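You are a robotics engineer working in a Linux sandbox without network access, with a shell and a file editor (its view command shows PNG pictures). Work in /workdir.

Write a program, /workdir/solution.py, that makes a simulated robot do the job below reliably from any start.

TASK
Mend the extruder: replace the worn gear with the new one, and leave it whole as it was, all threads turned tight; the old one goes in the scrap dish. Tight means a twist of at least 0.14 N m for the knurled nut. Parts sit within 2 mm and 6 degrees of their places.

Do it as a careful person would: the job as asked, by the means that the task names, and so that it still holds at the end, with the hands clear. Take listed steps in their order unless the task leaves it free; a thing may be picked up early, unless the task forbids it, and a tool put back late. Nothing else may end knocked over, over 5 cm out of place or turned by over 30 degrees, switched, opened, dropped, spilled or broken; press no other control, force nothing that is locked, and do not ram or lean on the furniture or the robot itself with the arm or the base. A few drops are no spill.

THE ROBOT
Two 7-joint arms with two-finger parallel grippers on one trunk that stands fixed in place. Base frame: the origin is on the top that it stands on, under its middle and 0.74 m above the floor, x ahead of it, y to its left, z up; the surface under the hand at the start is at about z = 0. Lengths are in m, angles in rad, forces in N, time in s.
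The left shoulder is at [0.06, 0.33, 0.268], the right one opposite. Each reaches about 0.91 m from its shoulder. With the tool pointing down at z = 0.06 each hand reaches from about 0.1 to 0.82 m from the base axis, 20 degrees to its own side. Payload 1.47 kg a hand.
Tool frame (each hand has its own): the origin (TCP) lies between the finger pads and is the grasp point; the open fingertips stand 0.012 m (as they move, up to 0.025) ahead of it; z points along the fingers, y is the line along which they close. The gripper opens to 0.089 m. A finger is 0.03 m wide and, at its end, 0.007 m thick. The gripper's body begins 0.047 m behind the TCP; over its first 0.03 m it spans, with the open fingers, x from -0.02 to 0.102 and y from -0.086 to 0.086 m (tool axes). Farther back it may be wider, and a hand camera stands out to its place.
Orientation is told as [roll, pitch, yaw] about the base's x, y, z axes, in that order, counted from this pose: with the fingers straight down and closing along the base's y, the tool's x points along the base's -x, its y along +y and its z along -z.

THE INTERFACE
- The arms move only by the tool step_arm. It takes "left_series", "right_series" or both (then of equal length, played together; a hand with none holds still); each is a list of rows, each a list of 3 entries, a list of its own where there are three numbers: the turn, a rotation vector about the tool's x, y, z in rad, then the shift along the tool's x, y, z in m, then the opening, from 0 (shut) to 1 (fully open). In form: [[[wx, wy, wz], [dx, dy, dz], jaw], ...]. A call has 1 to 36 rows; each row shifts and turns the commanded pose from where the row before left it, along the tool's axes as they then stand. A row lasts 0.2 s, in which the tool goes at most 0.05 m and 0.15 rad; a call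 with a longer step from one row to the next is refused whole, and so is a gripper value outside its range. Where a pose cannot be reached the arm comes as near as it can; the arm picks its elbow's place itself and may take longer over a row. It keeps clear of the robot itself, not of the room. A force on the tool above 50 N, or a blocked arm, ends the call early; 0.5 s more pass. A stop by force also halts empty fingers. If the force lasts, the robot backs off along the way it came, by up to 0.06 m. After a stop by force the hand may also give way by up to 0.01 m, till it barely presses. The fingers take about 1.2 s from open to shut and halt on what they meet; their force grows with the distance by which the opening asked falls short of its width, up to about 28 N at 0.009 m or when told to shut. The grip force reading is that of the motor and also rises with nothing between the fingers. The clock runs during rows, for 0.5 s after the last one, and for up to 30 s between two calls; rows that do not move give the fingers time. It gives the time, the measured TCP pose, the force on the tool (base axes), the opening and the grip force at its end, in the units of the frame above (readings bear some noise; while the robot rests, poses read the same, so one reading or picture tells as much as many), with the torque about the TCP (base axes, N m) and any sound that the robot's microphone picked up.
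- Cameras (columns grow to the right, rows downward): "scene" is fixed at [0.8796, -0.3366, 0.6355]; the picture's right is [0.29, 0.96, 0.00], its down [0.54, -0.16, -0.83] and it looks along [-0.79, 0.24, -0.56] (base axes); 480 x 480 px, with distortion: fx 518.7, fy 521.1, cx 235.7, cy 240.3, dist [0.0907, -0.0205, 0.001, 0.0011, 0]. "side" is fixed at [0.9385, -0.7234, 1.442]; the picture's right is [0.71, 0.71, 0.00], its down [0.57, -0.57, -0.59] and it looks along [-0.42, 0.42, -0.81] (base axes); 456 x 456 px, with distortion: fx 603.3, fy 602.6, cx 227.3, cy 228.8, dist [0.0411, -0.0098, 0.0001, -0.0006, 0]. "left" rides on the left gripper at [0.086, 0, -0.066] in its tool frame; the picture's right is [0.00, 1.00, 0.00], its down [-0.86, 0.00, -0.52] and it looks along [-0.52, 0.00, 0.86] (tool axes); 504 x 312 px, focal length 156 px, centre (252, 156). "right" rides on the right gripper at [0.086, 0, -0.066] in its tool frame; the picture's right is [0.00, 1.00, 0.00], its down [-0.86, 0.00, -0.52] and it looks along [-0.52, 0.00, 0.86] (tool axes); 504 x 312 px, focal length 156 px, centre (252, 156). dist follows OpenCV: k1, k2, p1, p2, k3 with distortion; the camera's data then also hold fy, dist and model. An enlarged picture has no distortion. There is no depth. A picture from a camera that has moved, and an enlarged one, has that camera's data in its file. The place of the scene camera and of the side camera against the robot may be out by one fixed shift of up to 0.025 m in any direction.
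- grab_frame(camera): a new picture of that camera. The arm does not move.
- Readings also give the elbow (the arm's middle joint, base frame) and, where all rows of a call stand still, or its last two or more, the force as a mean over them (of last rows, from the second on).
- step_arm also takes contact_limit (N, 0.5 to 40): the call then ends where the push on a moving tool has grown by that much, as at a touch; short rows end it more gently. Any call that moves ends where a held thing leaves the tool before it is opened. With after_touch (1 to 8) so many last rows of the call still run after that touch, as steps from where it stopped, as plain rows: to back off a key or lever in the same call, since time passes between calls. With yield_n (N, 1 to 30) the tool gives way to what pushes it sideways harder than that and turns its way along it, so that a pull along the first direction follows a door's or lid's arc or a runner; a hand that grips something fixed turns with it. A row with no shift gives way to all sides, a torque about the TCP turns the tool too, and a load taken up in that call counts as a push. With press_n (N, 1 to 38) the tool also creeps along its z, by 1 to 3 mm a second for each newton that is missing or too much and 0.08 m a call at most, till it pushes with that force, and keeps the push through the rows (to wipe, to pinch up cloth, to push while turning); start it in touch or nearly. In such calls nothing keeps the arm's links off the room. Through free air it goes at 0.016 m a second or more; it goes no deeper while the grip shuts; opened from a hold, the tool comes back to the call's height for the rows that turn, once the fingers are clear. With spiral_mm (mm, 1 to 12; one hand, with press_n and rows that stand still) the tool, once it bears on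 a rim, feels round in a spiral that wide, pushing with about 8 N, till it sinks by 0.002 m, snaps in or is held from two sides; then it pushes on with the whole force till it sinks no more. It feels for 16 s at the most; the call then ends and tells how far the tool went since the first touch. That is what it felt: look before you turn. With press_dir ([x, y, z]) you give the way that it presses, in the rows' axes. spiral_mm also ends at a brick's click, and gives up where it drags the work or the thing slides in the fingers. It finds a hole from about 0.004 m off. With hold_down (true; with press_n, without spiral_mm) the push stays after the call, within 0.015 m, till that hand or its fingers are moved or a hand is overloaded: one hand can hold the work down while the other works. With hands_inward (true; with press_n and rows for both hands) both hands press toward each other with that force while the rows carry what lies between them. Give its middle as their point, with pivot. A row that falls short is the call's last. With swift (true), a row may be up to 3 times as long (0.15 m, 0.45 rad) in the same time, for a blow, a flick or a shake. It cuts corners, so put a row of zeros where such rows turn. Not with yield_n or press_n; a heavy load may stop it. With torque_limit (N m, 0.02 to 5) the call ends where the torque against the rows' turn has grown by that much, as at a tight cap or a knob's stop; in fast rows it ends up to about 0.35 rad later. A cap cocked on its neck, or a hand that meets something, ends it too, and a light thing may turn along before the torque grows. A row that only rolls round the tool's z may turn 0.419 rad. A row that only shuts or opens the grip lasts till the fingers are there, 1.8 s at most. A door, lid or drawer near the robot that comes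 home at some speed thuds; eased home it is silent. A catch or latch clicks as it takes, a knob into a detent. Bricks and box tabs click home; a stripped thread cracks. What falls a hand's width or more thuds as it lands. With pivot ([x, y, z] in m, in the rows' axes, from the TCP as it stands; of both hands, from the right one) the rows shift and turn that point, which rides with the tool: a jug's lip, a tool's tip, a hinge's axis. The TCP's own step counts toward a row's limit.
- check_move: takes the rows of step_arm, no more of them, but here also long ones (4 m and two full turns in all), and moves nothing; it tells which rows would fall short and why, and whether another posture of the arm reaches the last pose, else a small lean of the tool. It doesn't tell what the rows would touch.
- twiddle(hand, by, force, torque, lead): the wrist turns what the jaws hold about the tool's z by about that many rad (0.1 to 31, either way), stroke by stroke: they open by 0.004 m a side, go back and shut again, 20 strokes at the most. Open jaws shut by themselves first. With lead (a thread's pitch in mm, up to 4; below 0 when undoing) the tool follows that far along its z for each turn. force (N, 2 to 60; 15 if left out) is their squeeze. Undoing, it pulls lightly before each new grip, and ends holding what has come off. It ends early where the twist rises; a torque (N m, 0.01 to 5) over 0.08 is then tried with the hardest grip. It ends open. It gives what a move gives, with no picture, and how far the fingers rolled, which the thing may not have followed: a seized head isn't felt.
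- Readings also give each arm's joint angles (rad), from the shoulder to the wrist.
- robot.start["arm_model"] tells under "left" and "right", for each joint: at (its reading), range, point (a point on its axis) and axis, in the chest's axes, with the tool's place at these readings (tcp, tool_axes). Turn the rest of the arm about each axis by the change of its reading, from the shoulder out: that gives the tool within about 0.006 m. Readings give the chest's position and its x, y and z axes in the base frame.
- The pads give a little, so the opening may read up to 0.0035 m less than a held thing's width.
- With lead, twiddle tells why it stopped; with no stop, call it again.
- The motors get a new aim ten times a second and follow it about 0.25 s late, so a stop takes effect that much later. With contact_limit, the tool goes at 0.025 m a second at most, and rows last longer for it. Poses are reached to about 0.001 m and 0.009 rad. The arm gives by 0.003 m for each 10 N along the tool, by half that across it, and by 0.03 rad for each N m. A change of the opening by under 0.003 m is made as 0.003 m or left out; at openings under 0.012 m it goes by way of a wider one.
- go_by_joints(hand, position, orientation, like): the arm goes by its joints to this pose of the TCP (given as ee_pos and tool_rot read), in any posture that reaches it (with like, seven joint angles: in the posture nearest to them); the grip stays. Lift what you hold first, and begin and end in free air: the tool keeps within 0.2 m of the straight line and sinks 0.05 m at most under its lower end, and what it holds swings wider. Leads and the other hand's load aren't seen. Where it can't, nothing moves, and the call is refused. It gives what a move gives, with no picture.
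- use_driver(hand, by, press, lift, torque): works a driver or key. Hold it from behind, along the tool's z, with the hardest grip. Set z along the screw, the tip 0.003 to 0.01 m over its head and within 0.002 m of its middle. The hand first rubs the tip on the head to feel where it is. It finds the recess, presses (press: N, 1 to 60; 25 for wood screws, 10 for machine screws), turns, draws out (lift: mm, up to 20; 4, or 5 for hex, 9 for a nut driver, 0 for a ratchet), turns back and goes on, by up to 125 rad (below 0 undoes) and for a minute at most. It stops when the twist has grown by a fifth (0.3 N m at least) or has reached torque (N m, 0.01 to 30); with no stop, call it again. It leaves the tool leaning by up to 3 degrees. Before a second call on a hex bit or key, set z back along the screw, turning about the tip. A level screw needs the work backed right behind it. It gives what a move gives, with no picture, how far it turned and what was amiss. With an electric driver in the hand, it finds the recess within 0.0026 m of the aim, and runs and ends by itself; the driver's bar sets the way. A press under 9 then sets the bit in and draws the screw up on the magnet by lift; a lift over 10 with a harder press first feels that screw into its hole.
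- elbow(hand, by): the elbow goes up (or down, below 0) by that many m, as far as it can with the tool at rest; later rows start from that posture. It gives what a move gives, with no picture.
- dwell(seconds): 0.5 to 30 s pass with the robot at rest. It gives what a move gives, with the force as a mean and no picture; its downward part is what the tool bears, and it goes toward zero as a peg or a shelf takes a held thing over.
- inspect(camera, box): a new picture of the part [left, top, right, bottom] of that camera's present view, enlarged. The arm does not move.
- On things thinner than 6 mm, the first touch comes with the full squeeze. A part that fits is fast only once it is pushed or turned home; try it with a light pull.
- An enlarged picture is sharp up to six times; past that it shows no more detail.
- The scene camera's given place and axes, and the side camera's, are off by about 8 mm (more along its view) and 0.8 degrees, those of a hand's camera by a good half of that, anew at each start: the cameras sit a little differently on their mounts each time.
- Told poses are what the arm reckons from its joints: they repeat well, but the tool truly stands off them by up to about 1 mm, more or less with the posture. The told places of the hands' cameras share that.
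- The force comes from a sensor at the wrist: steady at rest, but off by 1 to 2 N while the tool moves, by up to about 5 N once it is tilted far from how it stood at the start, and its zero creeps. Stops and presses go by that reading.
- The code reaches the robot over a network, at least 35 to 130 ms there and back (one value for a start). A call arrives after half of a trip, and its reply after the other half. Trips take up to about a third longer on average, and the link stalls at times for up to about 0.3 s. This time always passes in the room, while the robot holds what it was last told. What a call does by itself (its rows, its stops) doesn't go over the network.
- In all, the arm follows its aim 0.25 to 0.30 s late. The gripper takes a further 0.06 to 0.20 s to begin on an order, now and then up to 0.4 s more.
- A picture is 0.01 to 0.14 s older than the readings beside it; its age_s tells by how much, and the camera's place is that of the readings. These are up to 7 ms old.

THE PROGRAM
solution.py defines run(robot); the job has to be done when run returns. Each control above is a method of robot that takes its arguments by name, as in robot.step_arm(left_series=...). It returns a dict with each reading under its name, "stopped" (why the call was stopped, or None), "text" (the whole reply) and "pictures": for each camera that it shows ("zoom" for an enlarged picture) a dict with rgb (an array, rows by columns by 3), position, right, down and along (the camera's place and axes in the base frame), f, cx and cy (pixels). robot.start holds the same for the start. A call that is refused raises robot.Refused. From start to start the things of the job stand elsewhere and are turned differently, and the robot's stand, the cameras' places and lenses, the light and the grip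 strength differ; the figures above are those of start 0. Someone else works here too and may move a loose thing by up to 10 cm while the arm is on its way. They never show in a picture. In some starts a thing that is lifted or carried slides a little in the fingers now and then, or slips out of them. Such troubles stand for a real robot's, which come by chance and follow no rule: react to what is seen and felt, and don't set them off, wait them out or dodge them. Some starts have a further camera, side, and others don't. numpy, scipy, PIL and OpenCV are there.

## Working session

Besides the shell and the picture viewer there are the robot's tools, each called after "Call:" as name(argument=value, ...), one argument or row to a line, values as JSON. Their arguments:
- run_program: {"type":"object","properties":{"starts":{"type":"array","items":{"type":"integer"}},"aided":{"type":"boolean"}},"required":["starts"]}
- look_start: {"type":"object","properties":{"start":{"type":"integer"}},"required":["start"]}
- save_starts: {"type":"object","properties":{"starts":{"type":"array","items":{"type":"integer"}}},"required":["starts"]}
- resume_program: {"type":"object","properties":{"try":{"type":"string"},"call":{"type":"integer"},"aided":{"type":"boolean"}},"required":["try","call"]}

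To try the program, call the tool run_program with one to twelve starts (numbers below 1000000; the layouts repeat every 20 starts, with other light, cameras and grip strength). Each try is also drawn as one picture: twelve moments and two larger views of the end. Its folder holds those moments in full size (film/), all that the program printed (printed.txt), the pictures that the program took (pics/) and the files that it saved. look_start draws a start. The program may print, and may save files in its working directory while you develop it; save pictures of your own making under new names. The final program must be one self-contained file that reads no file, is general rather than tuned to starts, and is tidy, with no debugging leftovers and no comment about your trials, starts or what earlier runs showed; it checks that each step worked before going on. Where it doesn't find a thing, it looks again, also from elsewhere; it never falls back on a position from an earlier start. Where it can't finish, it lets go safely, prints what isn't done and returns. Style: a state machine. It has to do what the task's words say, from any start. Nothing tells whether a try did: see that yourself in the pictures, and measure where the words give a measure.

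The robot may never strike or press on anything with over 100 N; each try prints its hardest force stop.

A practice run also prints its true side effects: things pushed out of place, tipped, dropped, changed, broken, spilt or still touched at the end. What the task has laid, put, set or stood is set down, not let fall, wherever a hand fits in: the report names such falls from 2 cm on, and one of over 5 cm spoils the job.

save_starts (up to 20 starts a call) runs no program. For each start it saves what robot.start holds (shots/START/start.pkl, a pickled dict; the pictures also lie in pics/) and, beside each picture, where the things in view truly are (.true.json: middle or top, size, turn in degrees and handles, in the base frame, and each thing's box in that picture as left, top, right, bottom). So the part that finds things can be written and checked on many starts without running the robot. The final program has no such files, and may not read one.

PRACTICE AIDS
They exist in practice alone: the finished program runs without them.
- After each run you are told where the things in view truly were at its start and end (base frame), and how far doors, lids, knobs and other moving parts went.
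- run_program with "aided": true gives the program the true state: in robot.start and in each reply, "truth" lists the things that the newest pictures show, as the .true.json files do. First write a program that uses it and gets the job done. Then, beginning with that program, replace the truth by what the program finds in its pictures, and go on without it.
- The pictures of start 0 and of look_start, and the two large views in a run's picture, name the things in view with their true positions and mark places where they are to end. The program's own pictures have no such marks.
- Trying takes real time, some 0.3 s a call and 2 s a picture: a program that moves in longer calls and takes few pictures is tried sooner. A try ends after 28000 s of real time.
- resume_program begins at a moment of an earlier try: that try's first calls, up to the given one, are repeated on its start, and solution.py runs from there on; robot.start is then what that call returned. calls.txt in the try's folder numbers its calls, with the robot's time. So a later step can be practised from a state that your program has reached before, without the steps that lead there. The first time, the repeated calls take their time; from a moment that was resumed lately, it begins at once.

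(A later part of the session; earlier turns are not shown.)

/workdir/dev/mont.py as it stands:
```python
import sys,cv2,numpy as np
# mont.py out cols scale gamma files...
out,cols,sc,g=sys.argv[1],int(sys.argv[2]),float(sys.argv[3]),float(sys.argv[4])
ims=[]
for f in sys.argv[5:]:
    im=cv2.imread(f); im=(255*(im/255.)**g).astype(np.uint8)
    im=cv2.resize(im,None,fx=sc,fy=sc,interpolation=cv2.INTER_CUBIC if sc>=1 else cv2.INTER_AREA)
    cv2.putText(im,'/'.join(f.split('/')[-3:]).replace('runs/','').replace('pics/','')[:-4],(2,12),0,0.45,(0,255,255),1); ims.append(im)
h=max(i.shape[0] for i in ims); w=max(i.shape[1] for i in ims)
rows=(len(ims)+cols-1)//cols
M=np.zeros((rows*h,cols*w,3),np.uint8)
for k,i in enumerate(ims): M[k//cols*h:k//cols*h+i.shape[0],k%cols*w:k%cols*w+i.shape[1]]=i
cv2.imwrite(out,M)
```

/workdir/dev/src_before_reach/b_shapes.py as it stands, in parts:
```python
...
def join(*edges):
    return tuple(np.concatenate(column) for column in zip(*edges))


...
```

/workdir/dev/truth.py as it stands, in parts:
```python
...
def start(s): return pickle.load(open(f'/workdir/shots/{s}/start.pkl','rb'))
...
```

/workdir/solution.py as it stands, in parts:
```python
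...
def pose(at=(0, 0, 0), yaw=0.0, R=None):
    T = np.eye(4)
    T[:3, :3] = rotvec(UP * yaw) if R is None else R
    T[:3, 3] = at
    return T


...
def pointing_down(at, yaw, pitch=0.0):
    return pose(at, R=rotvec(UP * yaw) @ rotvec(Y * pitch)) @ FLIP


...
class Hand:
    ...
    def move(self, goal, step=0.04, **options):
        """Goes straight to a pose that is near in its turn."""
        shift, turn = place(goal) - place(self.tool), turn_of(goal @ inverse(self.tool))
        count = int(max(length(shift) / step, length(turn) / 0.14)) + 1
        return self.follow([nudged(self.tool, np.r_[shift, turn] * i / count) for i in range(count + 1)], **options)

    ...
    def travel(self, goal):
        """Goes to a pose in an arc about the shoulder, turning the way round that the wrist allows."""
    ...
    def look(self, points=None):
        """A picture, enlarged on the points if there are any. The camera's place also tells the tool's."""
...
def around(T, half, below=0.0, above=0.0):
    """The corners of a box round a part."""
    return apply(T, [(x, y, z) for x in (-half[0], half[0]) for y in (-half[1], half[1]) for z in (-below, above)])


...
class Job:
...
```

Call:
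run_program(
  starts=[22,26,24],
  aided=true,
)

```text
start 22: the program ran to its end; ended at 544 s after 314 calls; force stops 0; side effects: none; picture: runs/041_start22/film.png
truly, at the start (base frame, m): extruder middle [0.281, -0.217, 0.045], turned 120.0 degrees; new gear middle [0.33, 0.055, 0.015], turned -75.0 degrees; extruder cover middle [0.279, -0.214, 0.08], turned 120.0 degrees; knurled nut middle [0.297, -0.246, 0.09], turned 120.0 degrees; knurled nut middle [0.26, -0.182, 0.09], turned 120.0 degrees; worn gear middle [0.276, -0.209, 0.067], turned 120.0 degrees; scrap dish top [0.258, 0.008, 0.01], turned 8.0 degrees; scrap dish middle [0.258, 0.008, 0.017], turned -172.0 degrees; parts board middle [0.303, 0.05, 0.009], turned 103.0 degrees
truly, at the end (base frame, m): extruder middle [0.281, -0.217, 0.045], turned 120.0 degrees; new gear middle [0.185, -0.247, 0.009], turned 104.0 degrees; extruder cover middle [0.279, -0.214, 0.08], turned 120.0 degrees; knurled nut middle [0.297, -0.246, 0.09], turned 120.0 degrees; knurled nut middle [0.26, -0.182, 0.09], turned 120.0 degrees; worn gear middle [0.276, -0.209, 0.067], turned 120.0 degrees; scrap dish top [0.258, 0.008, 0.01], turned 8.0 degrees; scrap dish middle [0.258, 0.008, 0.017], turned -172.0 degrees; parts board middle [0.303, 0.05, 0.009], turned 103.0 degrees
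  got new gear after 19 s [ -0.53  -0.04 -18.53] [0]
drop 0 new gear at [ 0.322 -0.268  0.145] t 74 [([0.344, -0.335, 0.009], 180)]
    tip new gear tilt 179 at [ 0.344 -0.333 -0.001]
    rake [0.046 0.046 0.   ]
    trouble the new gear lay hemmed in
    tip new gear tilt 180 at [ 0.385 -0.293 -0.001]
    trouble the hand cannot reach the place
    tip new gear tilt 179 at [ 0.385 -0.293 -0.002]
    rake [0.017 0.063 0.   ]
    trouble the new gear lay hemmed in
    tip new gear tilt 180 at [ 0.394 -0.267 -0.001]
  got new gear after 265 s [ -0.12   0.06 -18.51] [0]
drop 1 new gear at [ 0.295 -0.113  0.145] t 350 [([0.295, -0.107, 0.01], 38)]
    rake [0.065 0.    0.   ]
    trouble the new gear lay hemmed in
    trouble the new gear did not lie well in the fingers
  got new gear after 108 s [ -0.27   0.06 -17.41] [1]
drop 2 new gear at [ 0.255 -0.281  0.145] t 474 [([0.185, -0.247, 0.009], 0)]
    rake [-0.017  0.063  0.   ]
    trouble the hand cannot reach the place
    trouble the hand cannot reach the place
    rake [-0.017  0.063  0.   ]
    trouble the hand cannot reach the place
    trouble the hand cannot reach the place
    rake [-0.017  0.063  0.   ]
    trouble the hand cannot reach the place
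    trouble the hand cannot reach the place
    rake [-0.017  0.063  0.   ]
    trouble the hand cannot reach the place
    trouble the hand cannot reach the place
  FAILED

start 26: the program ran to its end; ended at 1927 s after 997 calls; force stops 0; side effects: none; picture: runs/041_start26/film.png
truly, at the start (base frame, m): extruder middle [0.267, -0.045, 0.045], turned -179.0 degrees; new gear middle [0.353, 0.145, 0.01], turned 147.0 degrees; extruder cover middle [0.263, -0.045, 0.08], turned -179.0 degrees; knurled nut middle [0.3, -0.045, 0.09], turned -179.0 degrees; knurled nut middle [0.226, -0.046, 0.09], turned -179.0 degrees; worn gear middle [0.257, -0.046, 0.067], turned -179.0 degrees; scrap dish top [0.168, 0.084, 0.009], turned 33.0 degrees; parts board middle [0.246, 0.15, 0.009], turned 93.0 degrees; scrap dish middle [0.168, 0.083, 0.016], turned -147.0 degrees
truly, at the end (base frame, m): extruder middle [0.267, -0.045, 0.045], turned -179.0 degrees; new gear middle [0.386, 0.187, 0.017], turned -99.0 degrees; extruder cover middle [0.263, -0.045, 0.08], turned -179.0 degrees; knurled nut middle [0.3, -0.045, 0.09], turned -179.0 degrees; knurled nut middle [0.226, -0.046, 0.09], turned -179.0 degrees; worn gear middle [0.257, -0.046, 0.067], turned -179.0 degrees; scrap dish top [0.168, 0.084, 0.009], turned 33.0 degrees; orange t-shirt middle [0.235, 0.566, 0.026], its own corners (two of the hem, then the upper outer ends) [[0.324, 0.519, 0.002], [0.207, 0.637, 0.002], [0.188, 0.615, 0.016], [0.258, 0.492, 0.001]], the middle of its top edge [0.127, 0.63, 0.008], 20% lying open
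    trouble the new gear did not lie well in the fingers
  got new gear after 106 s [  0.59  -0.02 -18.44] [0]
drop 0 new gear at [ 0.304 -0.012  0.145] t 156 [([0.286, 0.024, 0.009], 180)]
    tip new gear tilt 180 at [ 0.286  0.023 -0.001]
  got new gear after 108 s [ -0.13   0.02 -17.99] [0]
drop 1 new gear at [ 0.211 -0.001  0.145] t 274 [([0.208, -0.002, 0.016], 149)]
    tip new gear tilt 149 at [ 0.211 -0.005  0.009]
    rake [0.046 0.046 0.   ]
    trouble the new gear lay hemmed in
    tip new gear tilt 158 at [0.212 0.003 0.005]
    trouble a finger met something beside the new gear
    tip new gear tilt 158 at [0.212 0.003 0.006]
    rake [0.046 0.046 0.   ]
    trouble the new gear lay hemmed in
    tip new gear tilt 180 at [ 0.221  0.013 -0.001]
  got new gear after 276 s [  0.05  -0.01 -18.15] [0]
drop 2 new gear at [ 0.318 -0.03   0.145] t 561 [([0.386, 0.187, 0.017], 90)]
    LOST the new gear is nowhere to be seen

start 24: the program ran to its end; ended at 575 s after 337 calls; force stops 0; side effects: none; picture: runs/041_start24/film.png
truly, at the start (base frame, m): extruder middle [0.362, -0.018, 0.045], turned 176.0 degrees; new gear middle [0.306, 0.195, 0.009], turned 108.0 degrees; extruder cover middle [0.358, -0.018, 0.08], turned 176.0 degrees; knurled nut middle [0.395, -0.021, 0.09], turned 176.0 degrees; knurled nut middle [0.322, -0.015, 0.09], turned 176.0 degrees; worn gear middle [0.352, -0.018, 0.067], turned 176.0 degrees; scrap dish top [0.196, 0.152, 0.01], turned -81.0 degrees; parts board middle [0.209, 0.195, 0.009], turned 135.0 degrees; scrap dish middle [0.196, 0.152, 0.017], turned 99.0 degrees
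truly, at the end (base frame, m): extruder middle [0.362, -0.018, 0.045], turned 176.0 degrees; new gear middle [0.224, -0.601, 0.017], turned -82.0 degrees; extruder cover middle [0.358, -0.018, 0.08], turned 176.0 degrees; knurled nut middle [0.395, -0.021, 0.09], turned 176.0 degrees; knurled nut middle [0.322, -0.015, 0.09], turned 176.0 degrees; worn gear middle [0.352, -0.018, 0.067], turned 176.0 degrees; scrap dish top [0.196, 0.152, 0.01], turned -81.0 degrees; scrap dish middle [0.196, 0.152, 0.017], turned 99.0 degrees; parts board middle [0.209, 0.195, 0.009], turned 135.0 degrees
  got new gear after 17 s [ -0.    -0.45 -18.55] [0]
drop 0 new gear at [ 0.368 -0.073  0.145] t 68 [([0.385, -0.135, 0.009], 180)]
    tip new gear tilt 180 at [ 0.386 -0.135  0.   ]
    trouble stopped in row 4 (right hand): the held thing left the tool; the commanded pose is now the measured one
    trouble the new gear did not lie well in the fingers
  got new gear after 200 s [  0.33  -0.52 -18.28] [1]
drop 1 new gear at [ 0.387 -0.074  0.145] t 279 [([0.537, -0.088, 0.009], 180)]
    tip new gear tilt 180 at [ 0.537 -0.087 -0.   ]
    trouble the new gear did not lie well in the fingers
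  got new gear after 175 s [  0.2   -0.49 -18.39] [1]
drop 2 new gear at [ 0.338 -0.044  0.145] t 463 [([0.224, -0.601, 0.017], 90)]
    trouble stopped in row 4 (right hand): the arm was blocked (upper arm on something outside); the commanded pose is now the measured one
    trouble stopped in row 4 (right hand): the arm was blocked (upper arm on something outside); the commanded pose is now the measured one
    trouble stopped in row 4 (right hand): the arm was blocked (upper arm on something outside); the commanded pose is now the measured one
    trouble stopped in row 4 (right hand): the arm was blocked (upper arm on something outside); the commanded pose is now the measured one
    trouble stopped in row 3 (right hand): the arm was blocked (upper arm on something outside); the commanded pose is now the measured one
    trouble stopped in row 5 (right hand): the arm was blocked; the commanded pose is now the measured one
    trouble stopped in row 5 (right hand): the arm was blocked (upper arm on something outside); the commanded pose is now the measured one
    trouble stopped in row 5 (right hand): the arm was blocked (upper arm on something outside); the commanded pose is now the measured one
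  FAILED
```

```bash
cd /workdir; dev/lg 041_start24 463 580 220 | grep -v "detect\|False q0.[012]" | head -50; echo; dev/lg 041_start22 474 505 200 | grep -v "detect\|False q0.[012]" | head -40
```

```text
 463.0 . r [337.6 -43. 250.5] y-2.34 wr0.01 q3 0.06 ex0.04 F [ 0.3 -0.4 0.2] Tz -0.02 w 0.0464 
 463.0 GET new gear
 466.1 . r [337.6 -43.8 144.8] y-0.70 wr1.63 q3 -0.06 ex0.07 F [ 0.2 -0.4 0.3] Tz -0.02 w 0.0464 
 466.1 HUNT new gear [ 0.3377 -0.0436 0.141 ]
 469.6 . r [337.5 -44.7 199.6] y-2.34 wr0.02 q3 0.09 ex0.05 F [ 0. -0.2 0.5] Tz -0.03 w 0.0464 
 475.1 . r [225.7 -42.8 197.9] y-2.10 wr0.05 q3 0.15 ex0.01 F [ 0.1 -0.2 0.2] Tz -0.02 w 0.0464 stopped in row 4 (right hand): the arm was blocked (upper arm on something outside) ['the right upper arm leant on something
 475.1 TROUBLE stopped in row 4 (right hand): the arm was blocked (upper arm on something outside); the commanded pose is now the measured one
 475.1 STATE recover 0 min elbow x -0.0371
 476.1 . r [225.6 -42.7 197.9] y-2.10 wr0.05 q3 0.15 ex0.01 F [ 0.2 -0.3 0.2] Tz -0.02 w 0.0545 ['the right upper arm leant on something, up to 12 N', 'hardest press of base, trunk or arm so far: 32 N', 'stops so far: 1'
 478.9 . r [338.3 -44.1 145.1] y-0.70 wr1.63 q3 -0.15 ex0.08 F [ 0.1 -0.5 0.3] Tz -0.03 w 0.0545 ['hardest press of base, trunk or arm so far: 32 N', 'stops so far: 1']
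 478.9 HUNT new gear [ 0.3377 -0.0436 0.141 ]
 482.6 . r [336.7 -43.5 200.2] y-2.35 wr-0.00 q3 0.02 ex0.05 F [-0.1 -0.5 -0.4] Tz -0.02 w 0.0545 ['hardest press of base, trunk or arm so far: 32 N', 'stops so far: 1']
 488.2 . r [224.3 -42.8 198.8] y-2.10 wr0.02 q3 0.09 ex0.01 F [ 0.2 -0.3 0. ] Tz -0.03 w 0.0545 stopped in row 4 (right hand): the arm was blocked (upper arm on something outside) ['the right upper arm leant on something
 488.2 TROUBLE stopped in row 4 (right hand): the arm was blocked (upper arm on something outside); the commanded pose is now the measured one
 488.2 STATE recover 0 min elbow x -0.0371
 489.4 . r [224.6 -42.1 199.4] y-2.10 wr0.02 q3 0.09 ex0.01 F [ 0.1 -0.4 0.2] Tz -0.02 w 0.0624 ['the right upper arm leant on something, up to 6 N', 'hardest press of base, trunk or arm so far: 32 N', 'stops so far: 2']
 492.1 . r [338.3 -43.8 144.9] y-0.70 wr1.62 q3 -0.22 ex0.08 F [ 0.1 -0.6 0.2] Tz -0.02 w 0.0624 ['hardest press of base, trunk or arm so far: 32 N', 'stops so far: 2']
 492.1 HUNT new gear [ 0.3377 -0.0436 0.141 ]
 495.7 . r [335.6 -43.9 199.7] y-2.35 wr-0.02 q3 -0.04 ex0.06 F [-0.2 -0.3 0.4] Tz -0.02 w 0.0624 ['hardest press of base, trunk or arm so far: 32 N', 'stops so far: 2']
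 501.2 . r [225.3 -43.8 197.5] y-2.09 wr0.01 q3 0.02 ex0.02 F [ 0.4 -0.5 0.2] Tz -0.03 w 0.0624 stopped in row 4 (right hand): the arm was blocked (upper arm on something outside) ['the right upper arm leant on something
 501.2 TROUBLE stopped in row 4 (right hand): the arm was blocked (upper arm on something outside); the commanded pose is now the measured one
 501.2 STATE recover 0 min elbow x -0.0371
 502.2 . r [225.4 -43.3 198.6] y-2.09 wr0.01 q3 0.02 ex0.02 F [ 0.2 -0.4 0.2] Tz -0.03 w 0.0704 ['the right upper arm leant on something, up to 18 N', 'hardest press of base, trunk or arm so far: 32 N', 'stops so far: 3'
 504.9 . r [338.1 -44.2 145.3] y-0.70 wr1.61 q3 -0.29 ex0.08 F [ 0. -0.6 0.1] Tz -0.02 w 0.0704 ['hardest press of base, trunk or arm so far: 32 N', 'stops so far: 3']
 504.9 HUNT new gear [ 0.3377 -0.0436 0.141 ]
 508.4 . r [336.9 -43.7 198.8] y-2.35 wr-0.05 q3 -0.17 ex0.06 F [ 0.1 -0.4 0.3] Tz -0.02 w 0.0704 ['hardest press of base, trunk or arm so far: 32 N', 'stops so far: 3']
 514.0 . r [220.1 -43.5 198.7] y-2.09 wr-0.02 q3 -0.03 ex0.02 F [ 0.2 -0.3 0.2] Tz -0.01 w 0.0704 stopped in row 4 (right hand): the arm was blocked (upper arm on something outside) ['the right upper arm leant on somethi
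 514.0 TROUBLE stopped in row 4 (right hand): the arm was blocked (upper arm on something outside); the commanded pose is now the measured one
 514.0 STATE recover 0 min elbow x -0.0371
 515.2 . r [220.8 -42.6 199.8] y-2.09 wr-0.02 q3 -0.03 ex0.03 F [-0.1 -0.6 0.3] Tz -0.02 w 0.0784 ['the right upper arm leant on something, up to 11 N', 'hardest press of base, trunk or arm so far: 32 N', 'stops so far: 
 517.8 . r [339. -44.3 144.5] y-0.69 wr1.61 q3 -0.36 ex0.08 F [-0.4 -0.9 0.3] Tz -0.02 w 0.0784 ['hardest press of base, trunk or arm so far: 32 N', 'stops so far: 4']
 517.8 HUNT new gear [ 0.3377 -0.0436 0.141 ]
 521.3 . r [336.5 -44.1 200.4] y-2.35 wr-0.06 q3 -0.22 ex0.06 F [ 0. -0.7 0.1] Tz -0.01 w 0.0784 ['hardest press of base, trunk or arm so far: 32 N', 'stops so far: 4']
 526.4 . r [216.8 -43.5 198.8] y-2.08 wr-0.05 q3 -0.10 ex0.03 F [ 0.4 -0.7 -0.2] Tz -0.01 w 0.0784 ['the right upper arm leant on something, up to 8 N', 'hardest press of base, trunk or arm so far: 32 N', 'stops so far: 
 527.8 . r [241.4 -60. 198.2] y-2.17 wr-0.07 q3 -0.13 ex0.03 F [ 0.1 -0.6 0.2] Tz -0.01 w 0.0784 stopped in row 3 (right hand): the arm was blocked (upper arm on something outside) ['the right upper arm leant on somethin
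 527.8 TROUBLE stopped in row 3 (right hand): the arm was blocked (upper arm on something outside); the commanded pose is now the measured one
 527.8 STATE recover 0 min elbow x -0.0371
 528.8 . r [241.5 -59.9 198.3] y-2.17 wr-0.07 q3 -0.13 ex0.03 F [ 0. -0.5 0.2] Tz -0.01 w 0.0863 ['the right upper arm leant on something, up to 4 N', 'hardest press of base, trunk or arm so far: 38 N', 'stops so far: 5'
 531.6 . r [338. -43.2 145.4] y-0.69 wr1.59 q3 -0.45 ex0.08 F [-0.1 -0.6 0.4] Tz -0.01 w 0.0863 ['hardest press of base, trunk or arm so far: 38 N', 'stops so far: 5']
 531.6 HUNT new gear [ 0.3377 -0.0436 0.141 ]
 535.1 . r [337.1 -44.3 199.1] y-2.35 wr-0.07 q3 -0.29 ex0.07 F [ 0. -0.4 0. ] Tz -0.01 w 0.0863 ['hardest press of base, trunk or arm so far: 38 N', 'stops so far: 5']
 540.3 . r [216.4 -43. 199.4] y-2.08 wr-0.09 q3 -0.16 ex0.04 F [ 0. -0.3 0.1] Tz -0.01 w 0.0863 ['hardest press of base, trunk or arm so far: 38 N', 'stops so far: 5']
 542.5 . r [ 326.3 -148.8 198. ] y-2.55 wr-0.17 q3 -0.37 ex0.02 F [ 0. -0.6 0.1] Tz -0.02 w 0.0863 stopped in row 5 (right hand): the arm was blocked ['the right upper arm leant on something, up to 31 N', 'hardest press 
 542.5 TROUBLE stopped in row 5 (right hand): the arm was blocked; the commanded pose is now the measured one
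 542.5 STATE recover 0 min elbow x -0.0371
 543.8 . r [ 326.6 -148.1 198.3] y-2.54 wr-0.17 q3 -0.37 ex0.02 F [-0.1 -0.4 0.4] Tz -0.02 w 0.0888 ['the right upper arm leant on something, up to 11 N', 'hardest press of base, trunk or arm so far: 38 N', 'stops so far
 547.2 . r [337. -43.8 145. ] y-0.70 wr1.55 q3 -0.61 ex0.09 F [-0.1 -0.7 0.4] Tz -0.02 w 0.0888 ['hardest press of base, trunk or arm so far: 38 N', 'stops so far: 6']
 547.2 HUNT new gear [ 0.3377 -0.0436 0.141 ]
 550.7 . r [337.2 -43.6 200.7] y-2.35 wr-0.10 q3 -0.42 ex0.07 F [ 0.1 -0.4 0.4] Tz -0.03 w 0.0888 ['hardest press of base, trunk or arm so far: 38 N', 'stops so far: 6']
 556.2 . r [216.2 -43.4 199.1] y-2.08 wr-0.14 q3 -0.27 ex0.06 F [ 0.2 -0.6 0.3] Tz -0.02 w 0.0888 ['hardest press of base, trunk or arm so far: 38 N', 'stops so far: 6']

 474.5 . l [ 312.1 -266.7 250.6] y1.97 wr-0.11 q3 -0.39 ex0.12 F [ 0.1 0.1 -0.3] Tz -0.01 w 0.0464 
 474.5 GET new gear
 476.1 . l [ 254.4 -281.1 145. ] y2.27 wr0.22 q3 -0.44 ex0.09 F [-0.2 -0.3 -0.4] Tz -0.01 w 0.0464 
 476.1 HUNT new gear [ 0.2549 -0.2815 0.141 ]
 478.0 . l [ 313. -268.2 200.9] y1.97 wr-0.13 q3 -0.39 ex0.11 F [ 0. 0.2 -0.3] Tz 0.0 w 0.0464 
 478.0 accept new gear v79 True q0.97 [ 187.43 -244.32 17.79] yaw 7.9 tilt [ 0.1 -0.4]
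 480.9 . l [ 233.4 -255.3 165.6] y2.13 wr0.12 q3 -0.45 ex0.07 F [-0.3 0.2 -0.2] Tz 0.0 w 0.0464 
 481.8 . l [ 233.4 -255.6 165.7] y2.13 wr0.12 q3 -0.44 ex0.07 F [-0.1 0. -0.3] Tz 0.0 w 0.0464 
 482.6 . l [ 233.5 -255.6 165.7] y2.13 wr0.12 q3 -0.44 ex0.07 F [-0.1 -0.1 -0.3] Tz 0.0 w 0.0464 
 482.6 accept new gear v80 True q0.96 [ 186.57 -245.32 17.09] yaw 7.8 tilt [-0.1 -0.2]
 482.6 RAKE [ 186.57 -245.32 17.09] yaw 7.8 tilt [-0.1 -0.2]
 484.5 . l [ 233.4 -255.6 165.7] y2.13 wr0.12 q3 -0.44 ex0.07 F [-0.2 0. -0.3] Tz -0.01 w 0.0 
 485.3 . l [ 232.4 -255.3 165.2] y2.11 wr0.11 q3 -0.44 ex0.07 F [ 0.2 0.2 -0.1] Tz 0.0 w 0.0 
 486.1 . l [ 232.3 -255.4 165.2] y2.11 wr0.11 q3 -0.44 ex0.07 F [ 0.1 0.1 -0.1] Tz 0.0 w 0.0 
 487.0 . l [ 232.4 -255.4 165.2] y2.11 wr0.11 q3 -0.44 ex0.07 F [ 0.2 0.1 -0.1] Tz -0.01 w 0.0 
 487.0 TROUBLE the hand cannot reach the place
 487.0 STATE recover 0 min elbow x 0.0211
 488.5 . l [ 232.3 -255.4 165.1] y2.11 wr0.11 q3 -0.44 ex0.07 F [0.2 0.1 0. ] Tz 0.0 w 0.0082 
 489.4 . l [ 232.4 -255.4 165.1] y2.11 wr0.11 q3 -0.44 ex0.07 F [ 0.2 0.1 -0.1] Tz -0.01 w 0.0082 
 490.2 . l [ 232.3 -255.4 165.1] y2.11 wr0.11 q3 -0.44 ex0.07 F [0.2 0.1 0. ] Tz 0.0 w 0.0082 
 491.1 . l [ 232.4 -255.4 165.1] y2.11 wr0.11 q3 -0.44 ex0.07 F [ 0.3 0.1 -0.1] Tz -0.01 w 0.0082 
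 491.1 accept new gear v81 True q0.98 [ 186.5 -245.21 17.04] yaw 7.8 tilt [-0.2 -0.3]
 493.1 . l [ 232.4 -255.4 165.1] y2.11 wr0.11 q3 -0.44 ex0.07 F [ 0.2 0.2 -0.2] Tz 0.0 w 0.046 
 493.9 . l [ 232.4 -255.4 165.1] y2.11 wr0.11 q3 -0.44 ex0.07 F [ 0.2 0. -0.1] Tz 0.0 w 0.046 
 494.7 . l [ 232.3 -255.4 165.1] y2.11 wr0.11 q3 -0.44 ex0.07 F [ 0.2 0.1 -0.1] Tz 0.0 w 0.046 
 495.6 . l [ 232.3 -255.4 165.1] y2.11 wr0.11 q3 -0.44 ex0.07 F [ 0.2 0.1 -0.1] Tz 0.0 w 0.046 
 495.6 TROUBLE the hand cannot reach the place
 495.6 STATE recover 0 min elbow x 0.0211
 496.6 . l [ 232.3 -255.4 165. ] y2.11 wr0.11 q3 -0.44 ex0.07 F [ 0.1 0.1 -0.1] Tz 0.0 w 0.0538 
 497.4 . l [ 229.1 -255. 163.9] y2.18 wr0.17 q3 -0.45 ex0.07 F [ 0. -0.3 0. ] Tz -0.02 w 0.0538 
 498.3 . l [ 229.3 -255.3 163.7] y2.18 wr0.17 q3 -0.45 ex0.07 F [ 0.1 0. -0.2] Tz -0.01 w 0.0538 
 499.1 . l [ 229.3 -255.2 163.8] y2.18 wr0.17 q3 -0.45 ex0.07 F [ 0.1 -0.1 -0.3] Tz -0.01 w 0.0538 
 499.1 accept new gear v82 True q0.96 [ 186.43 -245.32 17.05] yaw 7.9 tilt [ 0. -0.3]
 499.1 RAKE [ 186.43 -245.32 17.05] yaw 7.9 tilt [ 0. -0.3]
 500.9 . l [ 229.3 -255.3 163.7] y2.18 wr0.17 q3 -0.45 ex0.07 F [ 0.2 -0.1 -0.4] Tz 0.0 w 0.0 
 501.8 . l [ 229.3 -255.3 163.7] y2.18 wr0.17 q3 -0.45 ex0.07 F [ 0.2 -0.1 -0.3] Tz -0.01 w 0.0 
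 502.6 . l [ 229.3 -255.3 163.7] y2.18 wr0.17 q3 -0.45 ex0.07 F [ 0.2 0. -0.4] Tz 0.0 w 0.0 
 503.4 . l [ 229.3 -255.3 163.7] y2.18 wr0.17 q3 -0.45 ex0.07 F [ 0.1 -0.2 -0.3] Tz -0.01 w 0.0 
 503.4 TROUBLE the hand cannot reach the place
 503.4 STATE recover 0 min elbow x 0.0211
```

```bash
cd /workdir; dev/lg 041_start26 561 2000 150 | grep -v "^ *[0-9.]* \. " | grep "STUDY\|accept" | grep -v "False q0.[012]" | awk '{print}' | cut -c1-120 | grep -v "q0.3[0-7]" | head -70
```

```text
 567.2 STUDY [ 0.2175 0.0696 -0.0005]
 594.2 STUDY [ 0.2015 0.0696 -0.0005]
 630.7 STUDY [ 0.2175 0.0816 -0.0005]
 644.5 STUDY [ 0.3855 0.1896 -0.0005]
 672.7 STUDY [ 0.0975 -0.1484 -0.0005]
 700.7 STUDY [ 0.3915 0.1896 -0.0005]
 769.2 STUDY [ 0.3795 0.1896 -0.0005]
 793.5 STUDY [ 0.2155 -0.0224 -0.0005]
 819.8 STUDY [ 0.3095 -0.0824 -0.0005]
 854.2 STUDY [ 0.2175 0.0736 -0.0005]
 895.4 STUDY [ 0.3375 0.1456 -0.0005]
 933.2 STUDY [ 0.0295 -0.0504 -0.0005]
 955.6 STUDY [ 0.0035 0.1456 -0.0005]
 975.4 STUDY [ 0.3375 0.1536 -0.0005]
 986.0 STUDY [ 0.3895 0.1836 -0.0005]
 1035.3 STUDY [ 0.2835 0.4276 -0.0005]
 1111.7 STUDY [ 0.2175 0.0676 -0.0005]
 1140.6 STUDY [ 0.2015 0.0696 -0.0005]
 1180.9 STUDY [ 0.2175 0.0816 -0.0005]
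 1195.6 STUDY [ 0.3855 0.1896 -0.0005]
 1223.7 STUDY [ 0.0975 -0.1484 -0.0005]
 1257.3 STUDY [ 0.3915 0.1896 -0.0005]
 1268.7 accept new gear v314 True q0.52 [377.33 188.57 16.62] yaw -10.5 tilt [-56.3 10.6]
 1268.7 STUDY [ 0.3813 0.1878 -0.0015]
 1293.5 STUDY [0.3828 0.1936 0.0052]
 1317.9 STUDY [ 0.3253 0.2078 -0.0005]
 1338.7 STUDY [ 0.1873 0.1218 -0.0005]
 1364.6 STUDY [ 0.3193 -0.0042 -0.0005]
 1389.4 STUDY [ 0.3253 0.2078 -0.0005]
 1437.4 STUDY [ 0.3133 0.2078 -0.0005]
 1497.5 STUDY [ 0.3413 0.4078 -0.0005]
 1543.3 STUDY [ 0.0833 0.2578 -0.0005]
 1555.5 STUDY [ 0.0433 0.1298 -0.0005]
 1591.3 STUDY [ 0.0413 0.1138 -0.0005]
 1656.8 STUDY [0.383 0.1916 0.0029]
 1685.7 STUDY [ 0.3273 0.2078 -0.0005]
 1706.6 STUDY [ 0.1853 0.1238 -0.0005]
 1731.2 STUDY [ 0.3173 -0.0022 -0.0005]
 1757.2 STUDY [ 0.3253 0.2078 -0.0005]
 1816.3 STUDY [ 0.1673 0.0478 -0.0005]
 1855.3 STUDY [ 0.1673 0.0478 -0.0005]
```

View /workdir/runs/041_start24/film.png

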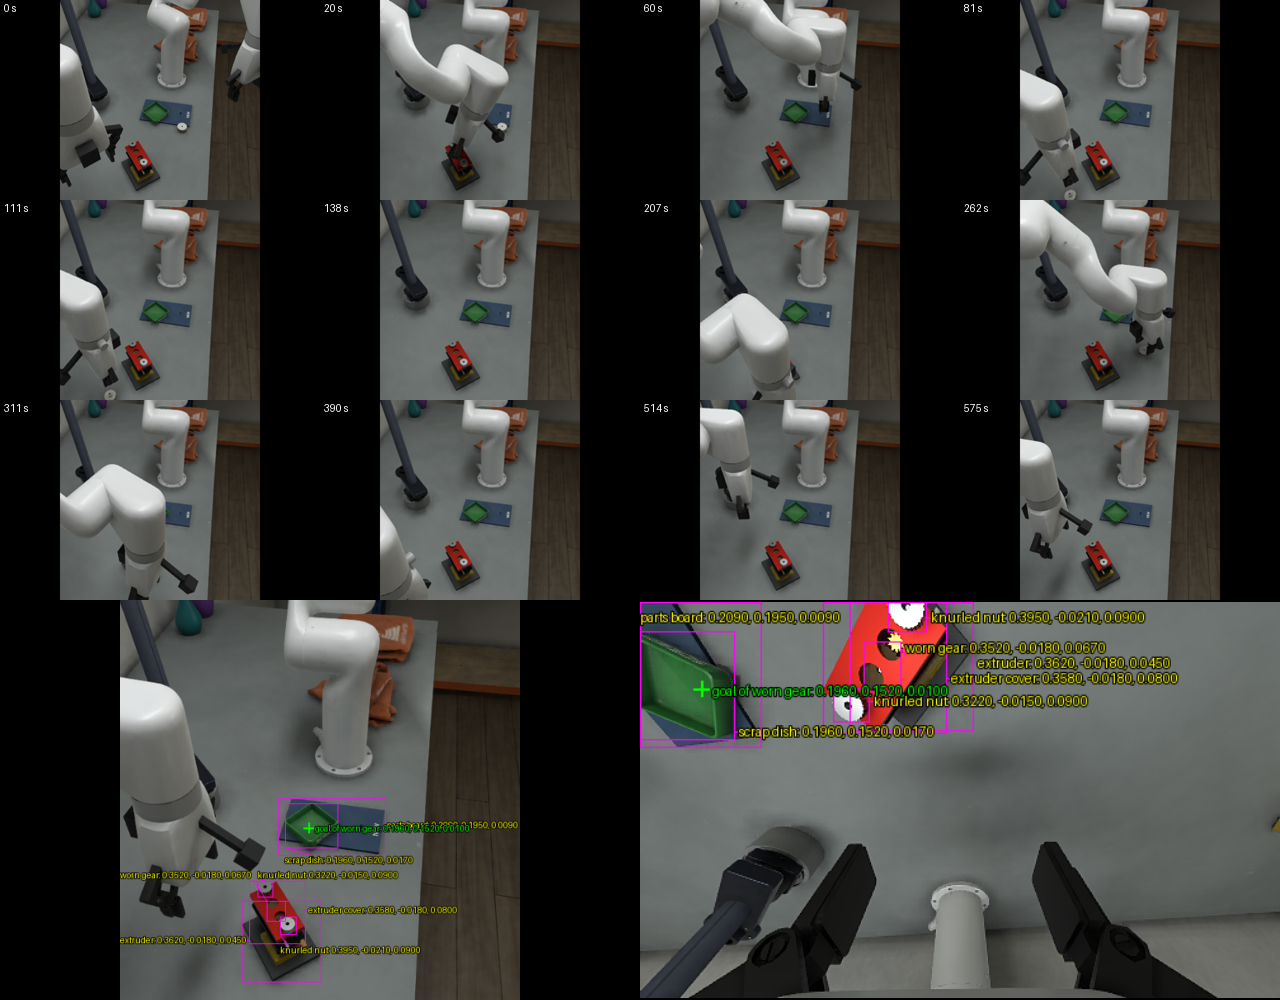

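```bash
cd /workdir; grep -n "leant" runs/*/log.txt | grep -v 041_start24 | cut -c1-220 | head -20; grep "475.1  " runs/041_start24/log.txt; ls runs/041_start24 runs/041_start24/film; sed -n '/ 469/,/ 476/p' runs/041_start24/calls.txt | cut -c1-200 | head
```

```text
runs/028_start29/log.txt:307:  419.3      . r [ 180.6 -169.7  196.5] y1.31 wr-2.37 q3 0.39 ex-0.17 F [-0.3 -0.5 -0.3] Tz 0.01 w 0.042 stopped in row 12 (right hand): the arm was blocked (upper arm on something outside) [
runs/028_start29/log.txt:438:  600.5      . r [ 177.9 -160.5  196. ] y1.35 wr-2.31 q3 0.46 ex-0.17 F [-0.6 -0.1 -0.3] Tz 0.03 w 0.05 stopped in row 11 (right hand): the arm was blocked (upper arm on something outside) ['
runs/028_start29/log.txt:441:  601.5      . r [ 178.6 -160.6  197. ] y1.35 wr-2.31 q3 0.46 ex-0.17 F [-0.2 -0.6 -0.1] Tz 0.02 w 0.058  ['the right upper arm leant on something, up to 7 N', 'hardest press of base, trunk o
runs/028_start29/log.txt:573:  793.6      . r [ 178.6 -156.5  197.5] y1.35 wr-2.34 q3 0.44 ex-0.17 F [-0.1 -0.5 -0.1] Tz 0.02 w 0.058 stopped in row 11 (right hand): the arm was blocked (upper arm on something outside) [
  475.1      . r [225.7 -42.8 197.9] y-2.10 wr0.05 q3 0.15 ex0.01 F [ 0.1 -0.2  0.2] Tz -0.02 w 0.0464 stopped in row 4 (right hand): the arm was blocked (upper arm on something outside) ['the right upper arm leant on something, up to 34 N', 'hardest press of base, trunk or arm so far: 32 N', 'stops so far: 1']
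runs/041_start24:
calls.txt
drop0.png
drop1.png
drop2.png
film
film.png
log.txt
pics
printed.txt
room16.png
solution.py
v

runs/041_start24/film:
00_0s.png
01_20s.png
02_60s.png
03_81s.png
04_111s.png
05_138s.png
06_207s.png
07_262s.png
08_311s.png
09_390s.png
10_514s.png
11_575s.png
268 469.6 s step_arm
269 469.6 s inspect
270 470.9 s inspect
271 472.2 s inspect
272 475.1 s step_arm
273 476.1 s step_arm
```

```bash
cd /workdir; ls shots | tr '\n' ' '; ls shots/4 shots/4/pics; python3 - <<'EOF'
import glob,os
fs=[]
for s in range(20):
    for c in ('side','scene'):
        g=glob.glob(f'/workdir/shots/{s}/pics/*{c}.png')
        if g: fs.append(g[0]); break
os.system('python3 dev/mont.py /tmp/m.png 5 0.72 0.8 '+' '.join(fs))
EOF
```

```text
0 1 10 11 12 13 14 15 16 17 18 19 2 3 4 5 6 7 8 9 shots/4:
pics
start.pkl

shots/4/pics:
000_left.json
000_left.png
000_left.true.json
000_right.json
000_right.png
000_right.true.json
000_scene.json
000_scene.png
000_scene.true.json
000_side.json
000_side.png
000_side.true.json
```

View /tmp/m.png

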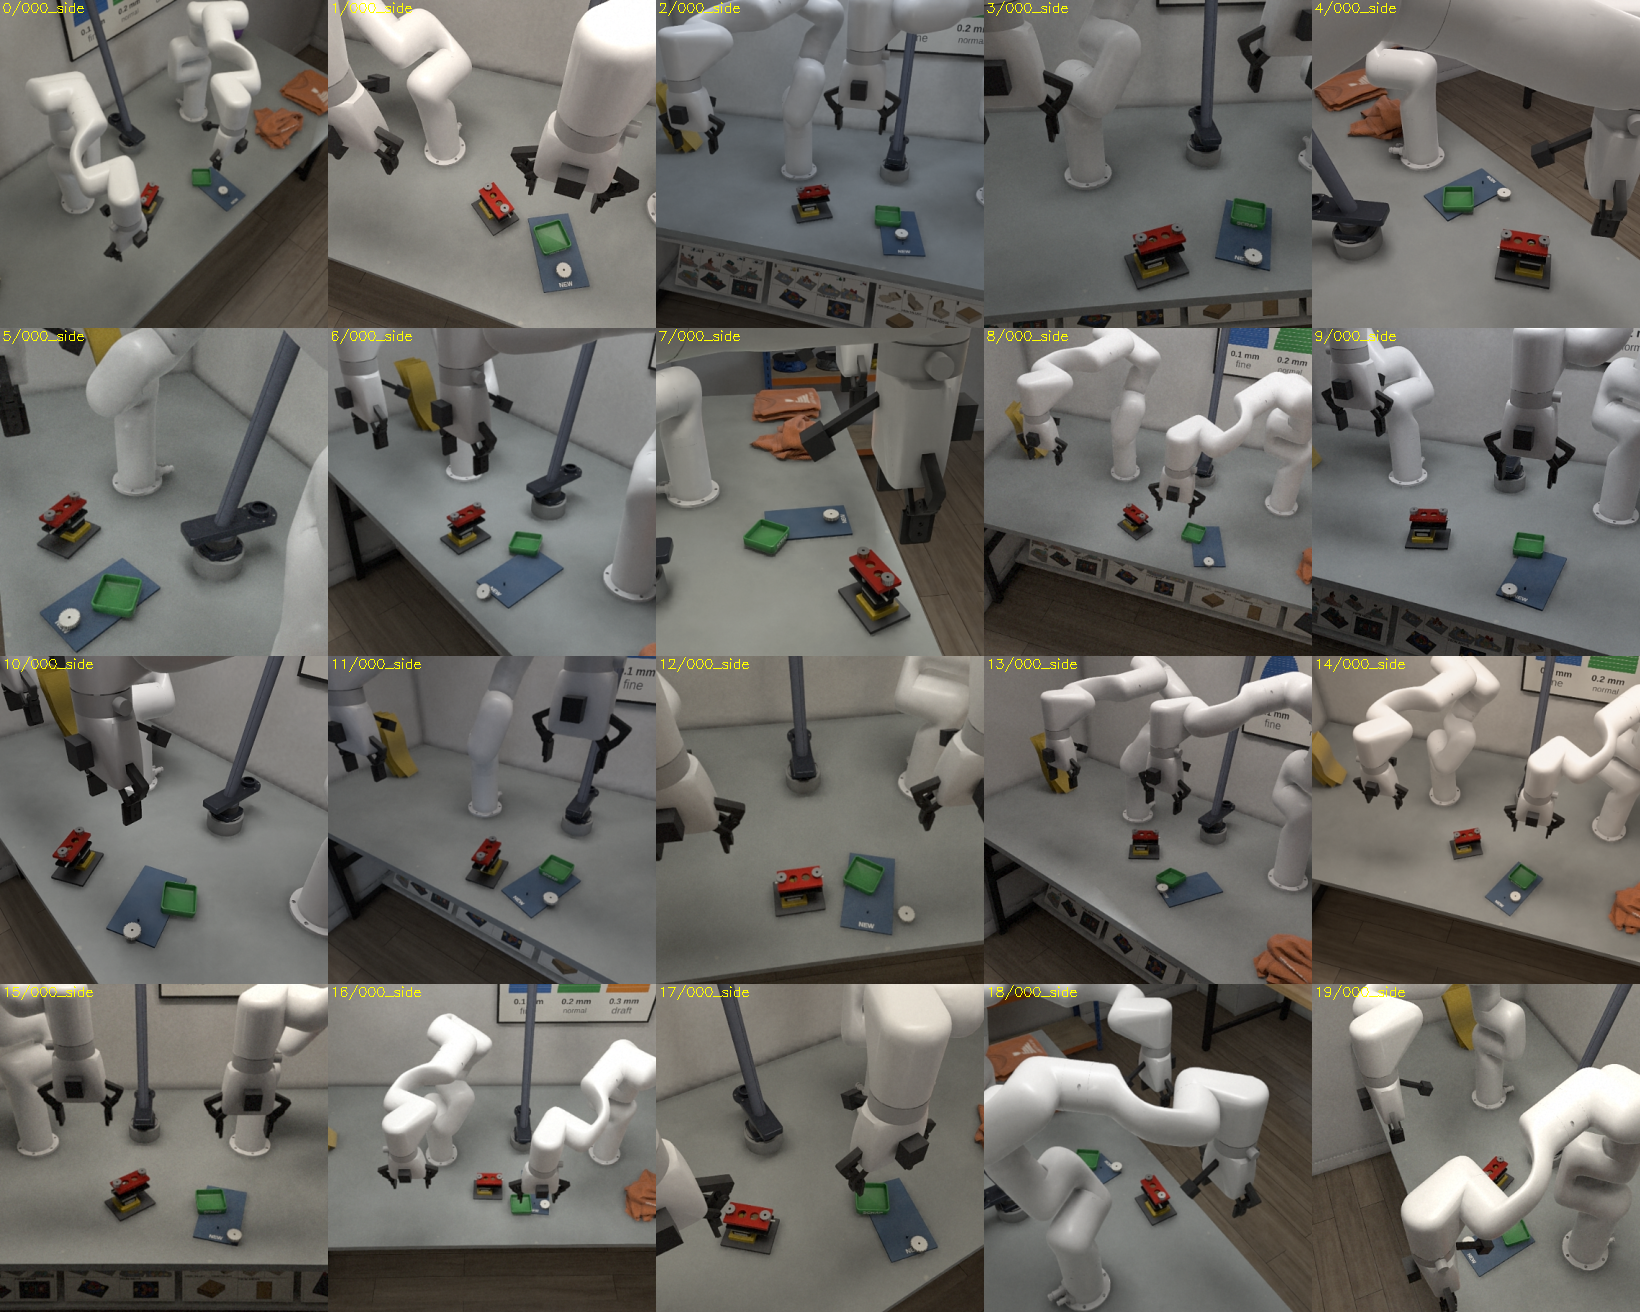

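```bash
cd /workdir; python3 - <<'EOF'
import pickle,numpy as np
np.set_printoptions(precision=2,suppress=True)
for s in range(20):
    d=pickle.load(open(f'/workdir/shots/{s}/start.pkl','rb'))
    print(s,{k:np.array(v['position']) for k,v in d['pictures'].items() if k in('scene','side')})
EOF
ls runs/041_start24/pics | head -8; cat runs/041_start24/pics/*side*.json | head -c 600
```

```text
0 {'scene': array([ 0.88, -0.34,  0.64]), 'side': array([ 0.94, -0.72,  1.44])}
1 {'scene': array([ 0.07, -0.51,  0.81]), 'side': array([0.59, 0.02, 0.81])}
2 {'scene': array([ 0.64, -0.4 ,  0.84]), 'side': array([1.22, 0.08, 0.76])}
3 {'scene': array([ 0.14, -0.67,  0.72]), 'side': array([ 0.85, -0.24,  0.6 ])}
4 {'scene': array([0.66, 0.54, 0.64]), 'side': array([ 0.31, -0.51,  0.64])}
5 {'scene': array([ 0.69, -0.53,  0.61]), 'side': array([0.32, 0.51, 0.6 ])}
6 {'scene': array([0.14, 0.64, 0.57]), 'side': array([0.8 , 0.7 , 0.74])}
7 {'scene': array([ 0.83, -0.01,  0.59]), 'side': array([ 0.25, -0.62,  0.6 ])}
8 {'scene': array([ 1.06, -0.54,  0.94]), 'side': array([1.42, 0.21, 1.2 ])}
9 {'scene': array([ 0.76, -0.27,  0.69]), 'side': array([1.17, 0.27, 0.71])}
10 {'scene': array([ 0.63, -0.33,  0.73]), 'side': array([0.61, 0.43, 0.61])}
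11 {'scene': array([ 0.76, -0.56,  0.58]), 'side': array([0.82, 0.18, 0.58])}
12 {'scene': array([ 0.07, -0.37,  0.76]), 'side': array([ 0.73, -0.04,  0.74])}
13 {'scene': array([ 0.86, -0.17,  0.55]), 'side': array([1.23, 0.72, 0.91])}
14 {'scene': array([ 0.67, -0.36,  0.77]), 'side': array([1.19, 0.11, 1.33])}
15 {'scene': array([ 0.27, -0.49,  0.61]), 'side': array([1.12, 0.08, 0.82])}
16 {'scene': array([ 0.64, -0.3 ,  0.8 ]), 'side': array([ 1.13, -0.15,  1.4 ])}
17 {'scene': array([-0.12, -0.36,  0.78]), 'side': array([ 0.65, -0.21,  0.78])}
18 {'scene': array([ 0.58, -0.56,  0.8 ]), 'side': array([-0.1 , -0.83,  1.06])}
19 {'scene': array([ 0.62, -0.37,  0.62]), 'side': array([0.53, 0.73, 1.13])}
000_left.json
000_left.png
000_right.json
000_right.png
000_scene.json
000_scene.png
000_side.json
000_side.png
{"position": [1.1395, 0.2705, 0.9454], "right": [-0.277, 0.9609, 0.0], "down": [0.6116, 0.1763, -0.7713], "along": [-0.7411, -0.2137, -0.6365], "f": 603.3, "cx": 227.3, "cy": 228.8, "fy": 602.6, "dist": [0.0411, -0.0098, 0.0001, -0.0006, 0], "model": "radial", "age_s": 0.043}{"position": [1.1395, 0.2705, 0.9454], "right": [-0.277, 0.9609, 0.0], "down": [0.6116, 0.1763, -0.7713], "along": [-0.7411, -0.2137, -0.6365], "f": 603.3, "cx": 227.3, "cy": 228.8, "fy": 602.6, "dist": [0.0411, -0.0098, 0.0001, -0.0006, 0], "model": "radial", "age_s": 0.036}
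```

```bash
cd /workdir; cat runs/041_start24/pics/000_scene.json; echo; python3 dev/mont.py /tmp/m.png 2 1.6 0.8 runs/041_start24/pics/000_side.png runs/041_start24/film/10_514s.png; cat dev/kin.py
```

```text
{"position": [0.7661, -0.2011, 0.7557], "right": [0.56, 0.8285, 0.0], "down": [0.5903, -0.399, -0.7017], "along": [-0.5813, 0.3929, -0.7125], "f": 626.5, "cx": 235.7, "cy": 240.3, "fy": 629.3, "dist": [0.0907, -0.0205, 0.001, 0.0011, 0], "model": "radial", "age_s": 0.054}
import numpy as np
from scipy.spatial.transform import Rotation as Rot
class Kin:
    def __init__(s,start,hand):
        m=start['arm_model'][hand]; s.m=m
        s.at=np.array(m['at']); s.pt=np.array(m['point']); s.ax=np.array(m['axis']); s.ax/=np.linalg.norm(s.ax,axis=1)[:,None]
        s.rng=np.array(m['range']); s.tcp=np.array(m['tcp']); s.R=np.array(m['tool_axes']).T; s.chest=np.array(start['chest position'])
    def fk(s,q):
        R=np.eye(3); t=np.zeros(3); P=[];A=[]
        for i in range(7):
            P.append(R@s.pt[i]+t+s.chest); A.append(R@s.ax[i])
            Q=Rot.from_rotvec(s.ax[i]*(q[i]-s.at[i])).as_matrix()
            t=t+R@(s.pt[i]-Q@s.pt[i]); R=R@Q
        return R@s.tcp+t+s.chest,R@s.R,np.array(P),np.array(A)
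```

View /tmp/m.png

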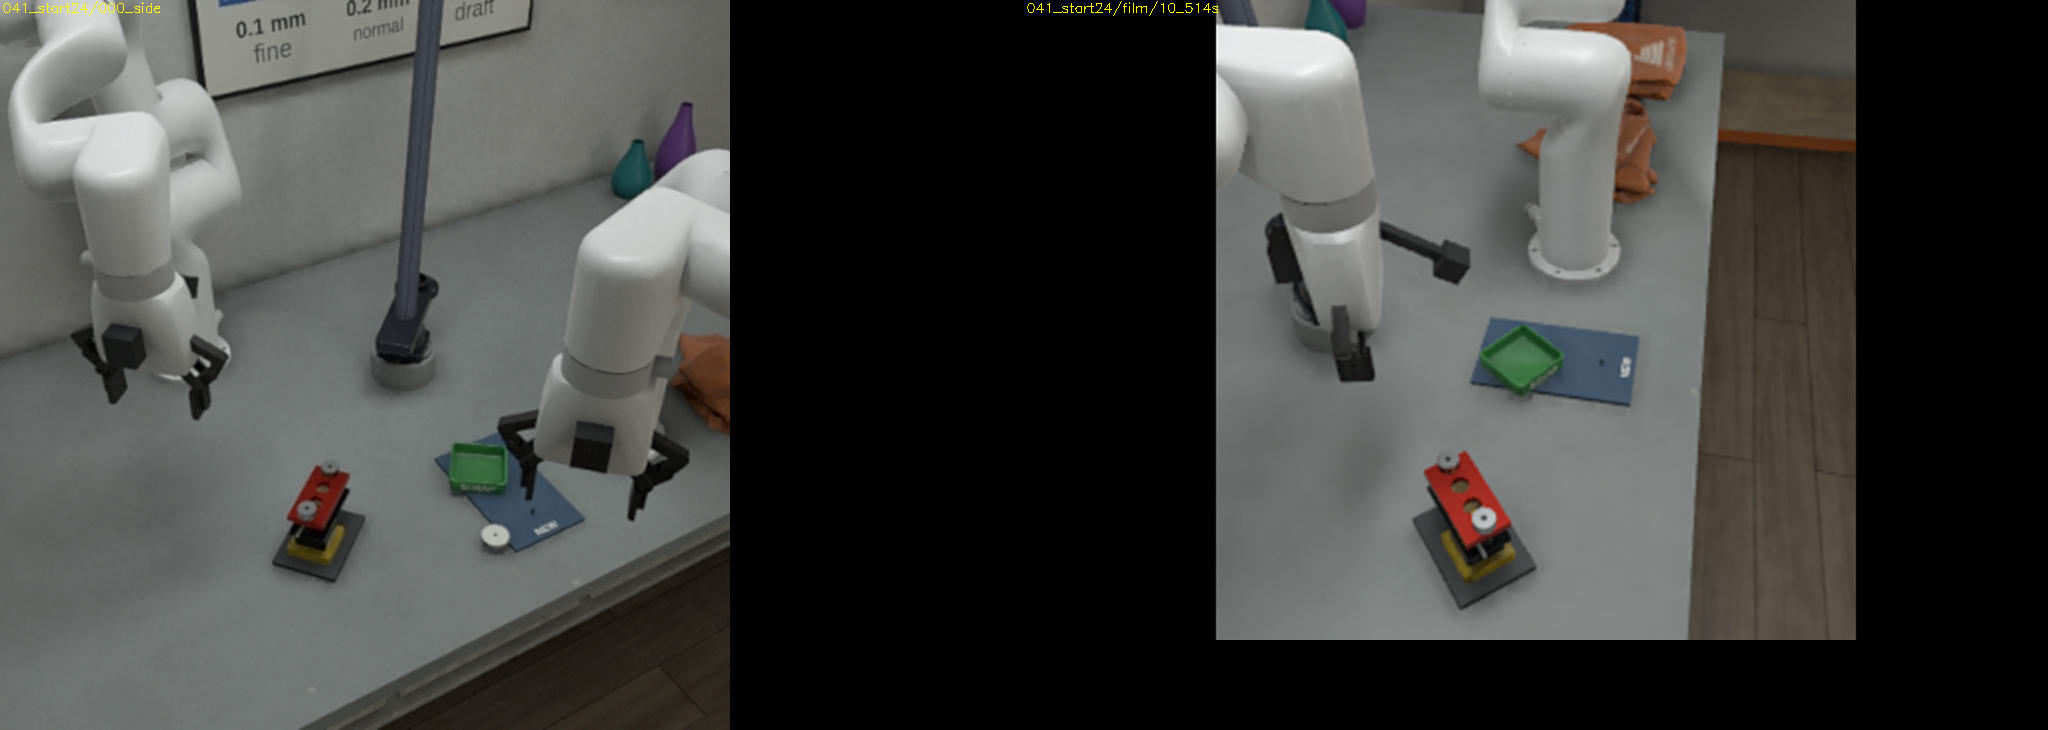

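```bash
cd /workdir; cat > dev/x_look.py <<'EOF'
def run(robot):
    j=Job(robot); h=j.hands[0]
    print(robot.start['right_elbow'],robot.start['right_joint angles'],robot.start['text'][-600:])
    h.travel(pointing_down((0.45,0.25,0.4),-2.1))
    h.move(pointing_down((0.45,0.15,0.5),-2.1,-1.1))
    h.look()
    h.look(around(pose(robot.start['right_elbow']),(0.2,0.2),0.2,0.2))
EOF
cat src/[a-g]_*.py dev/log.py dev/x_look.py > solution.py
```

```text
(no output)
```

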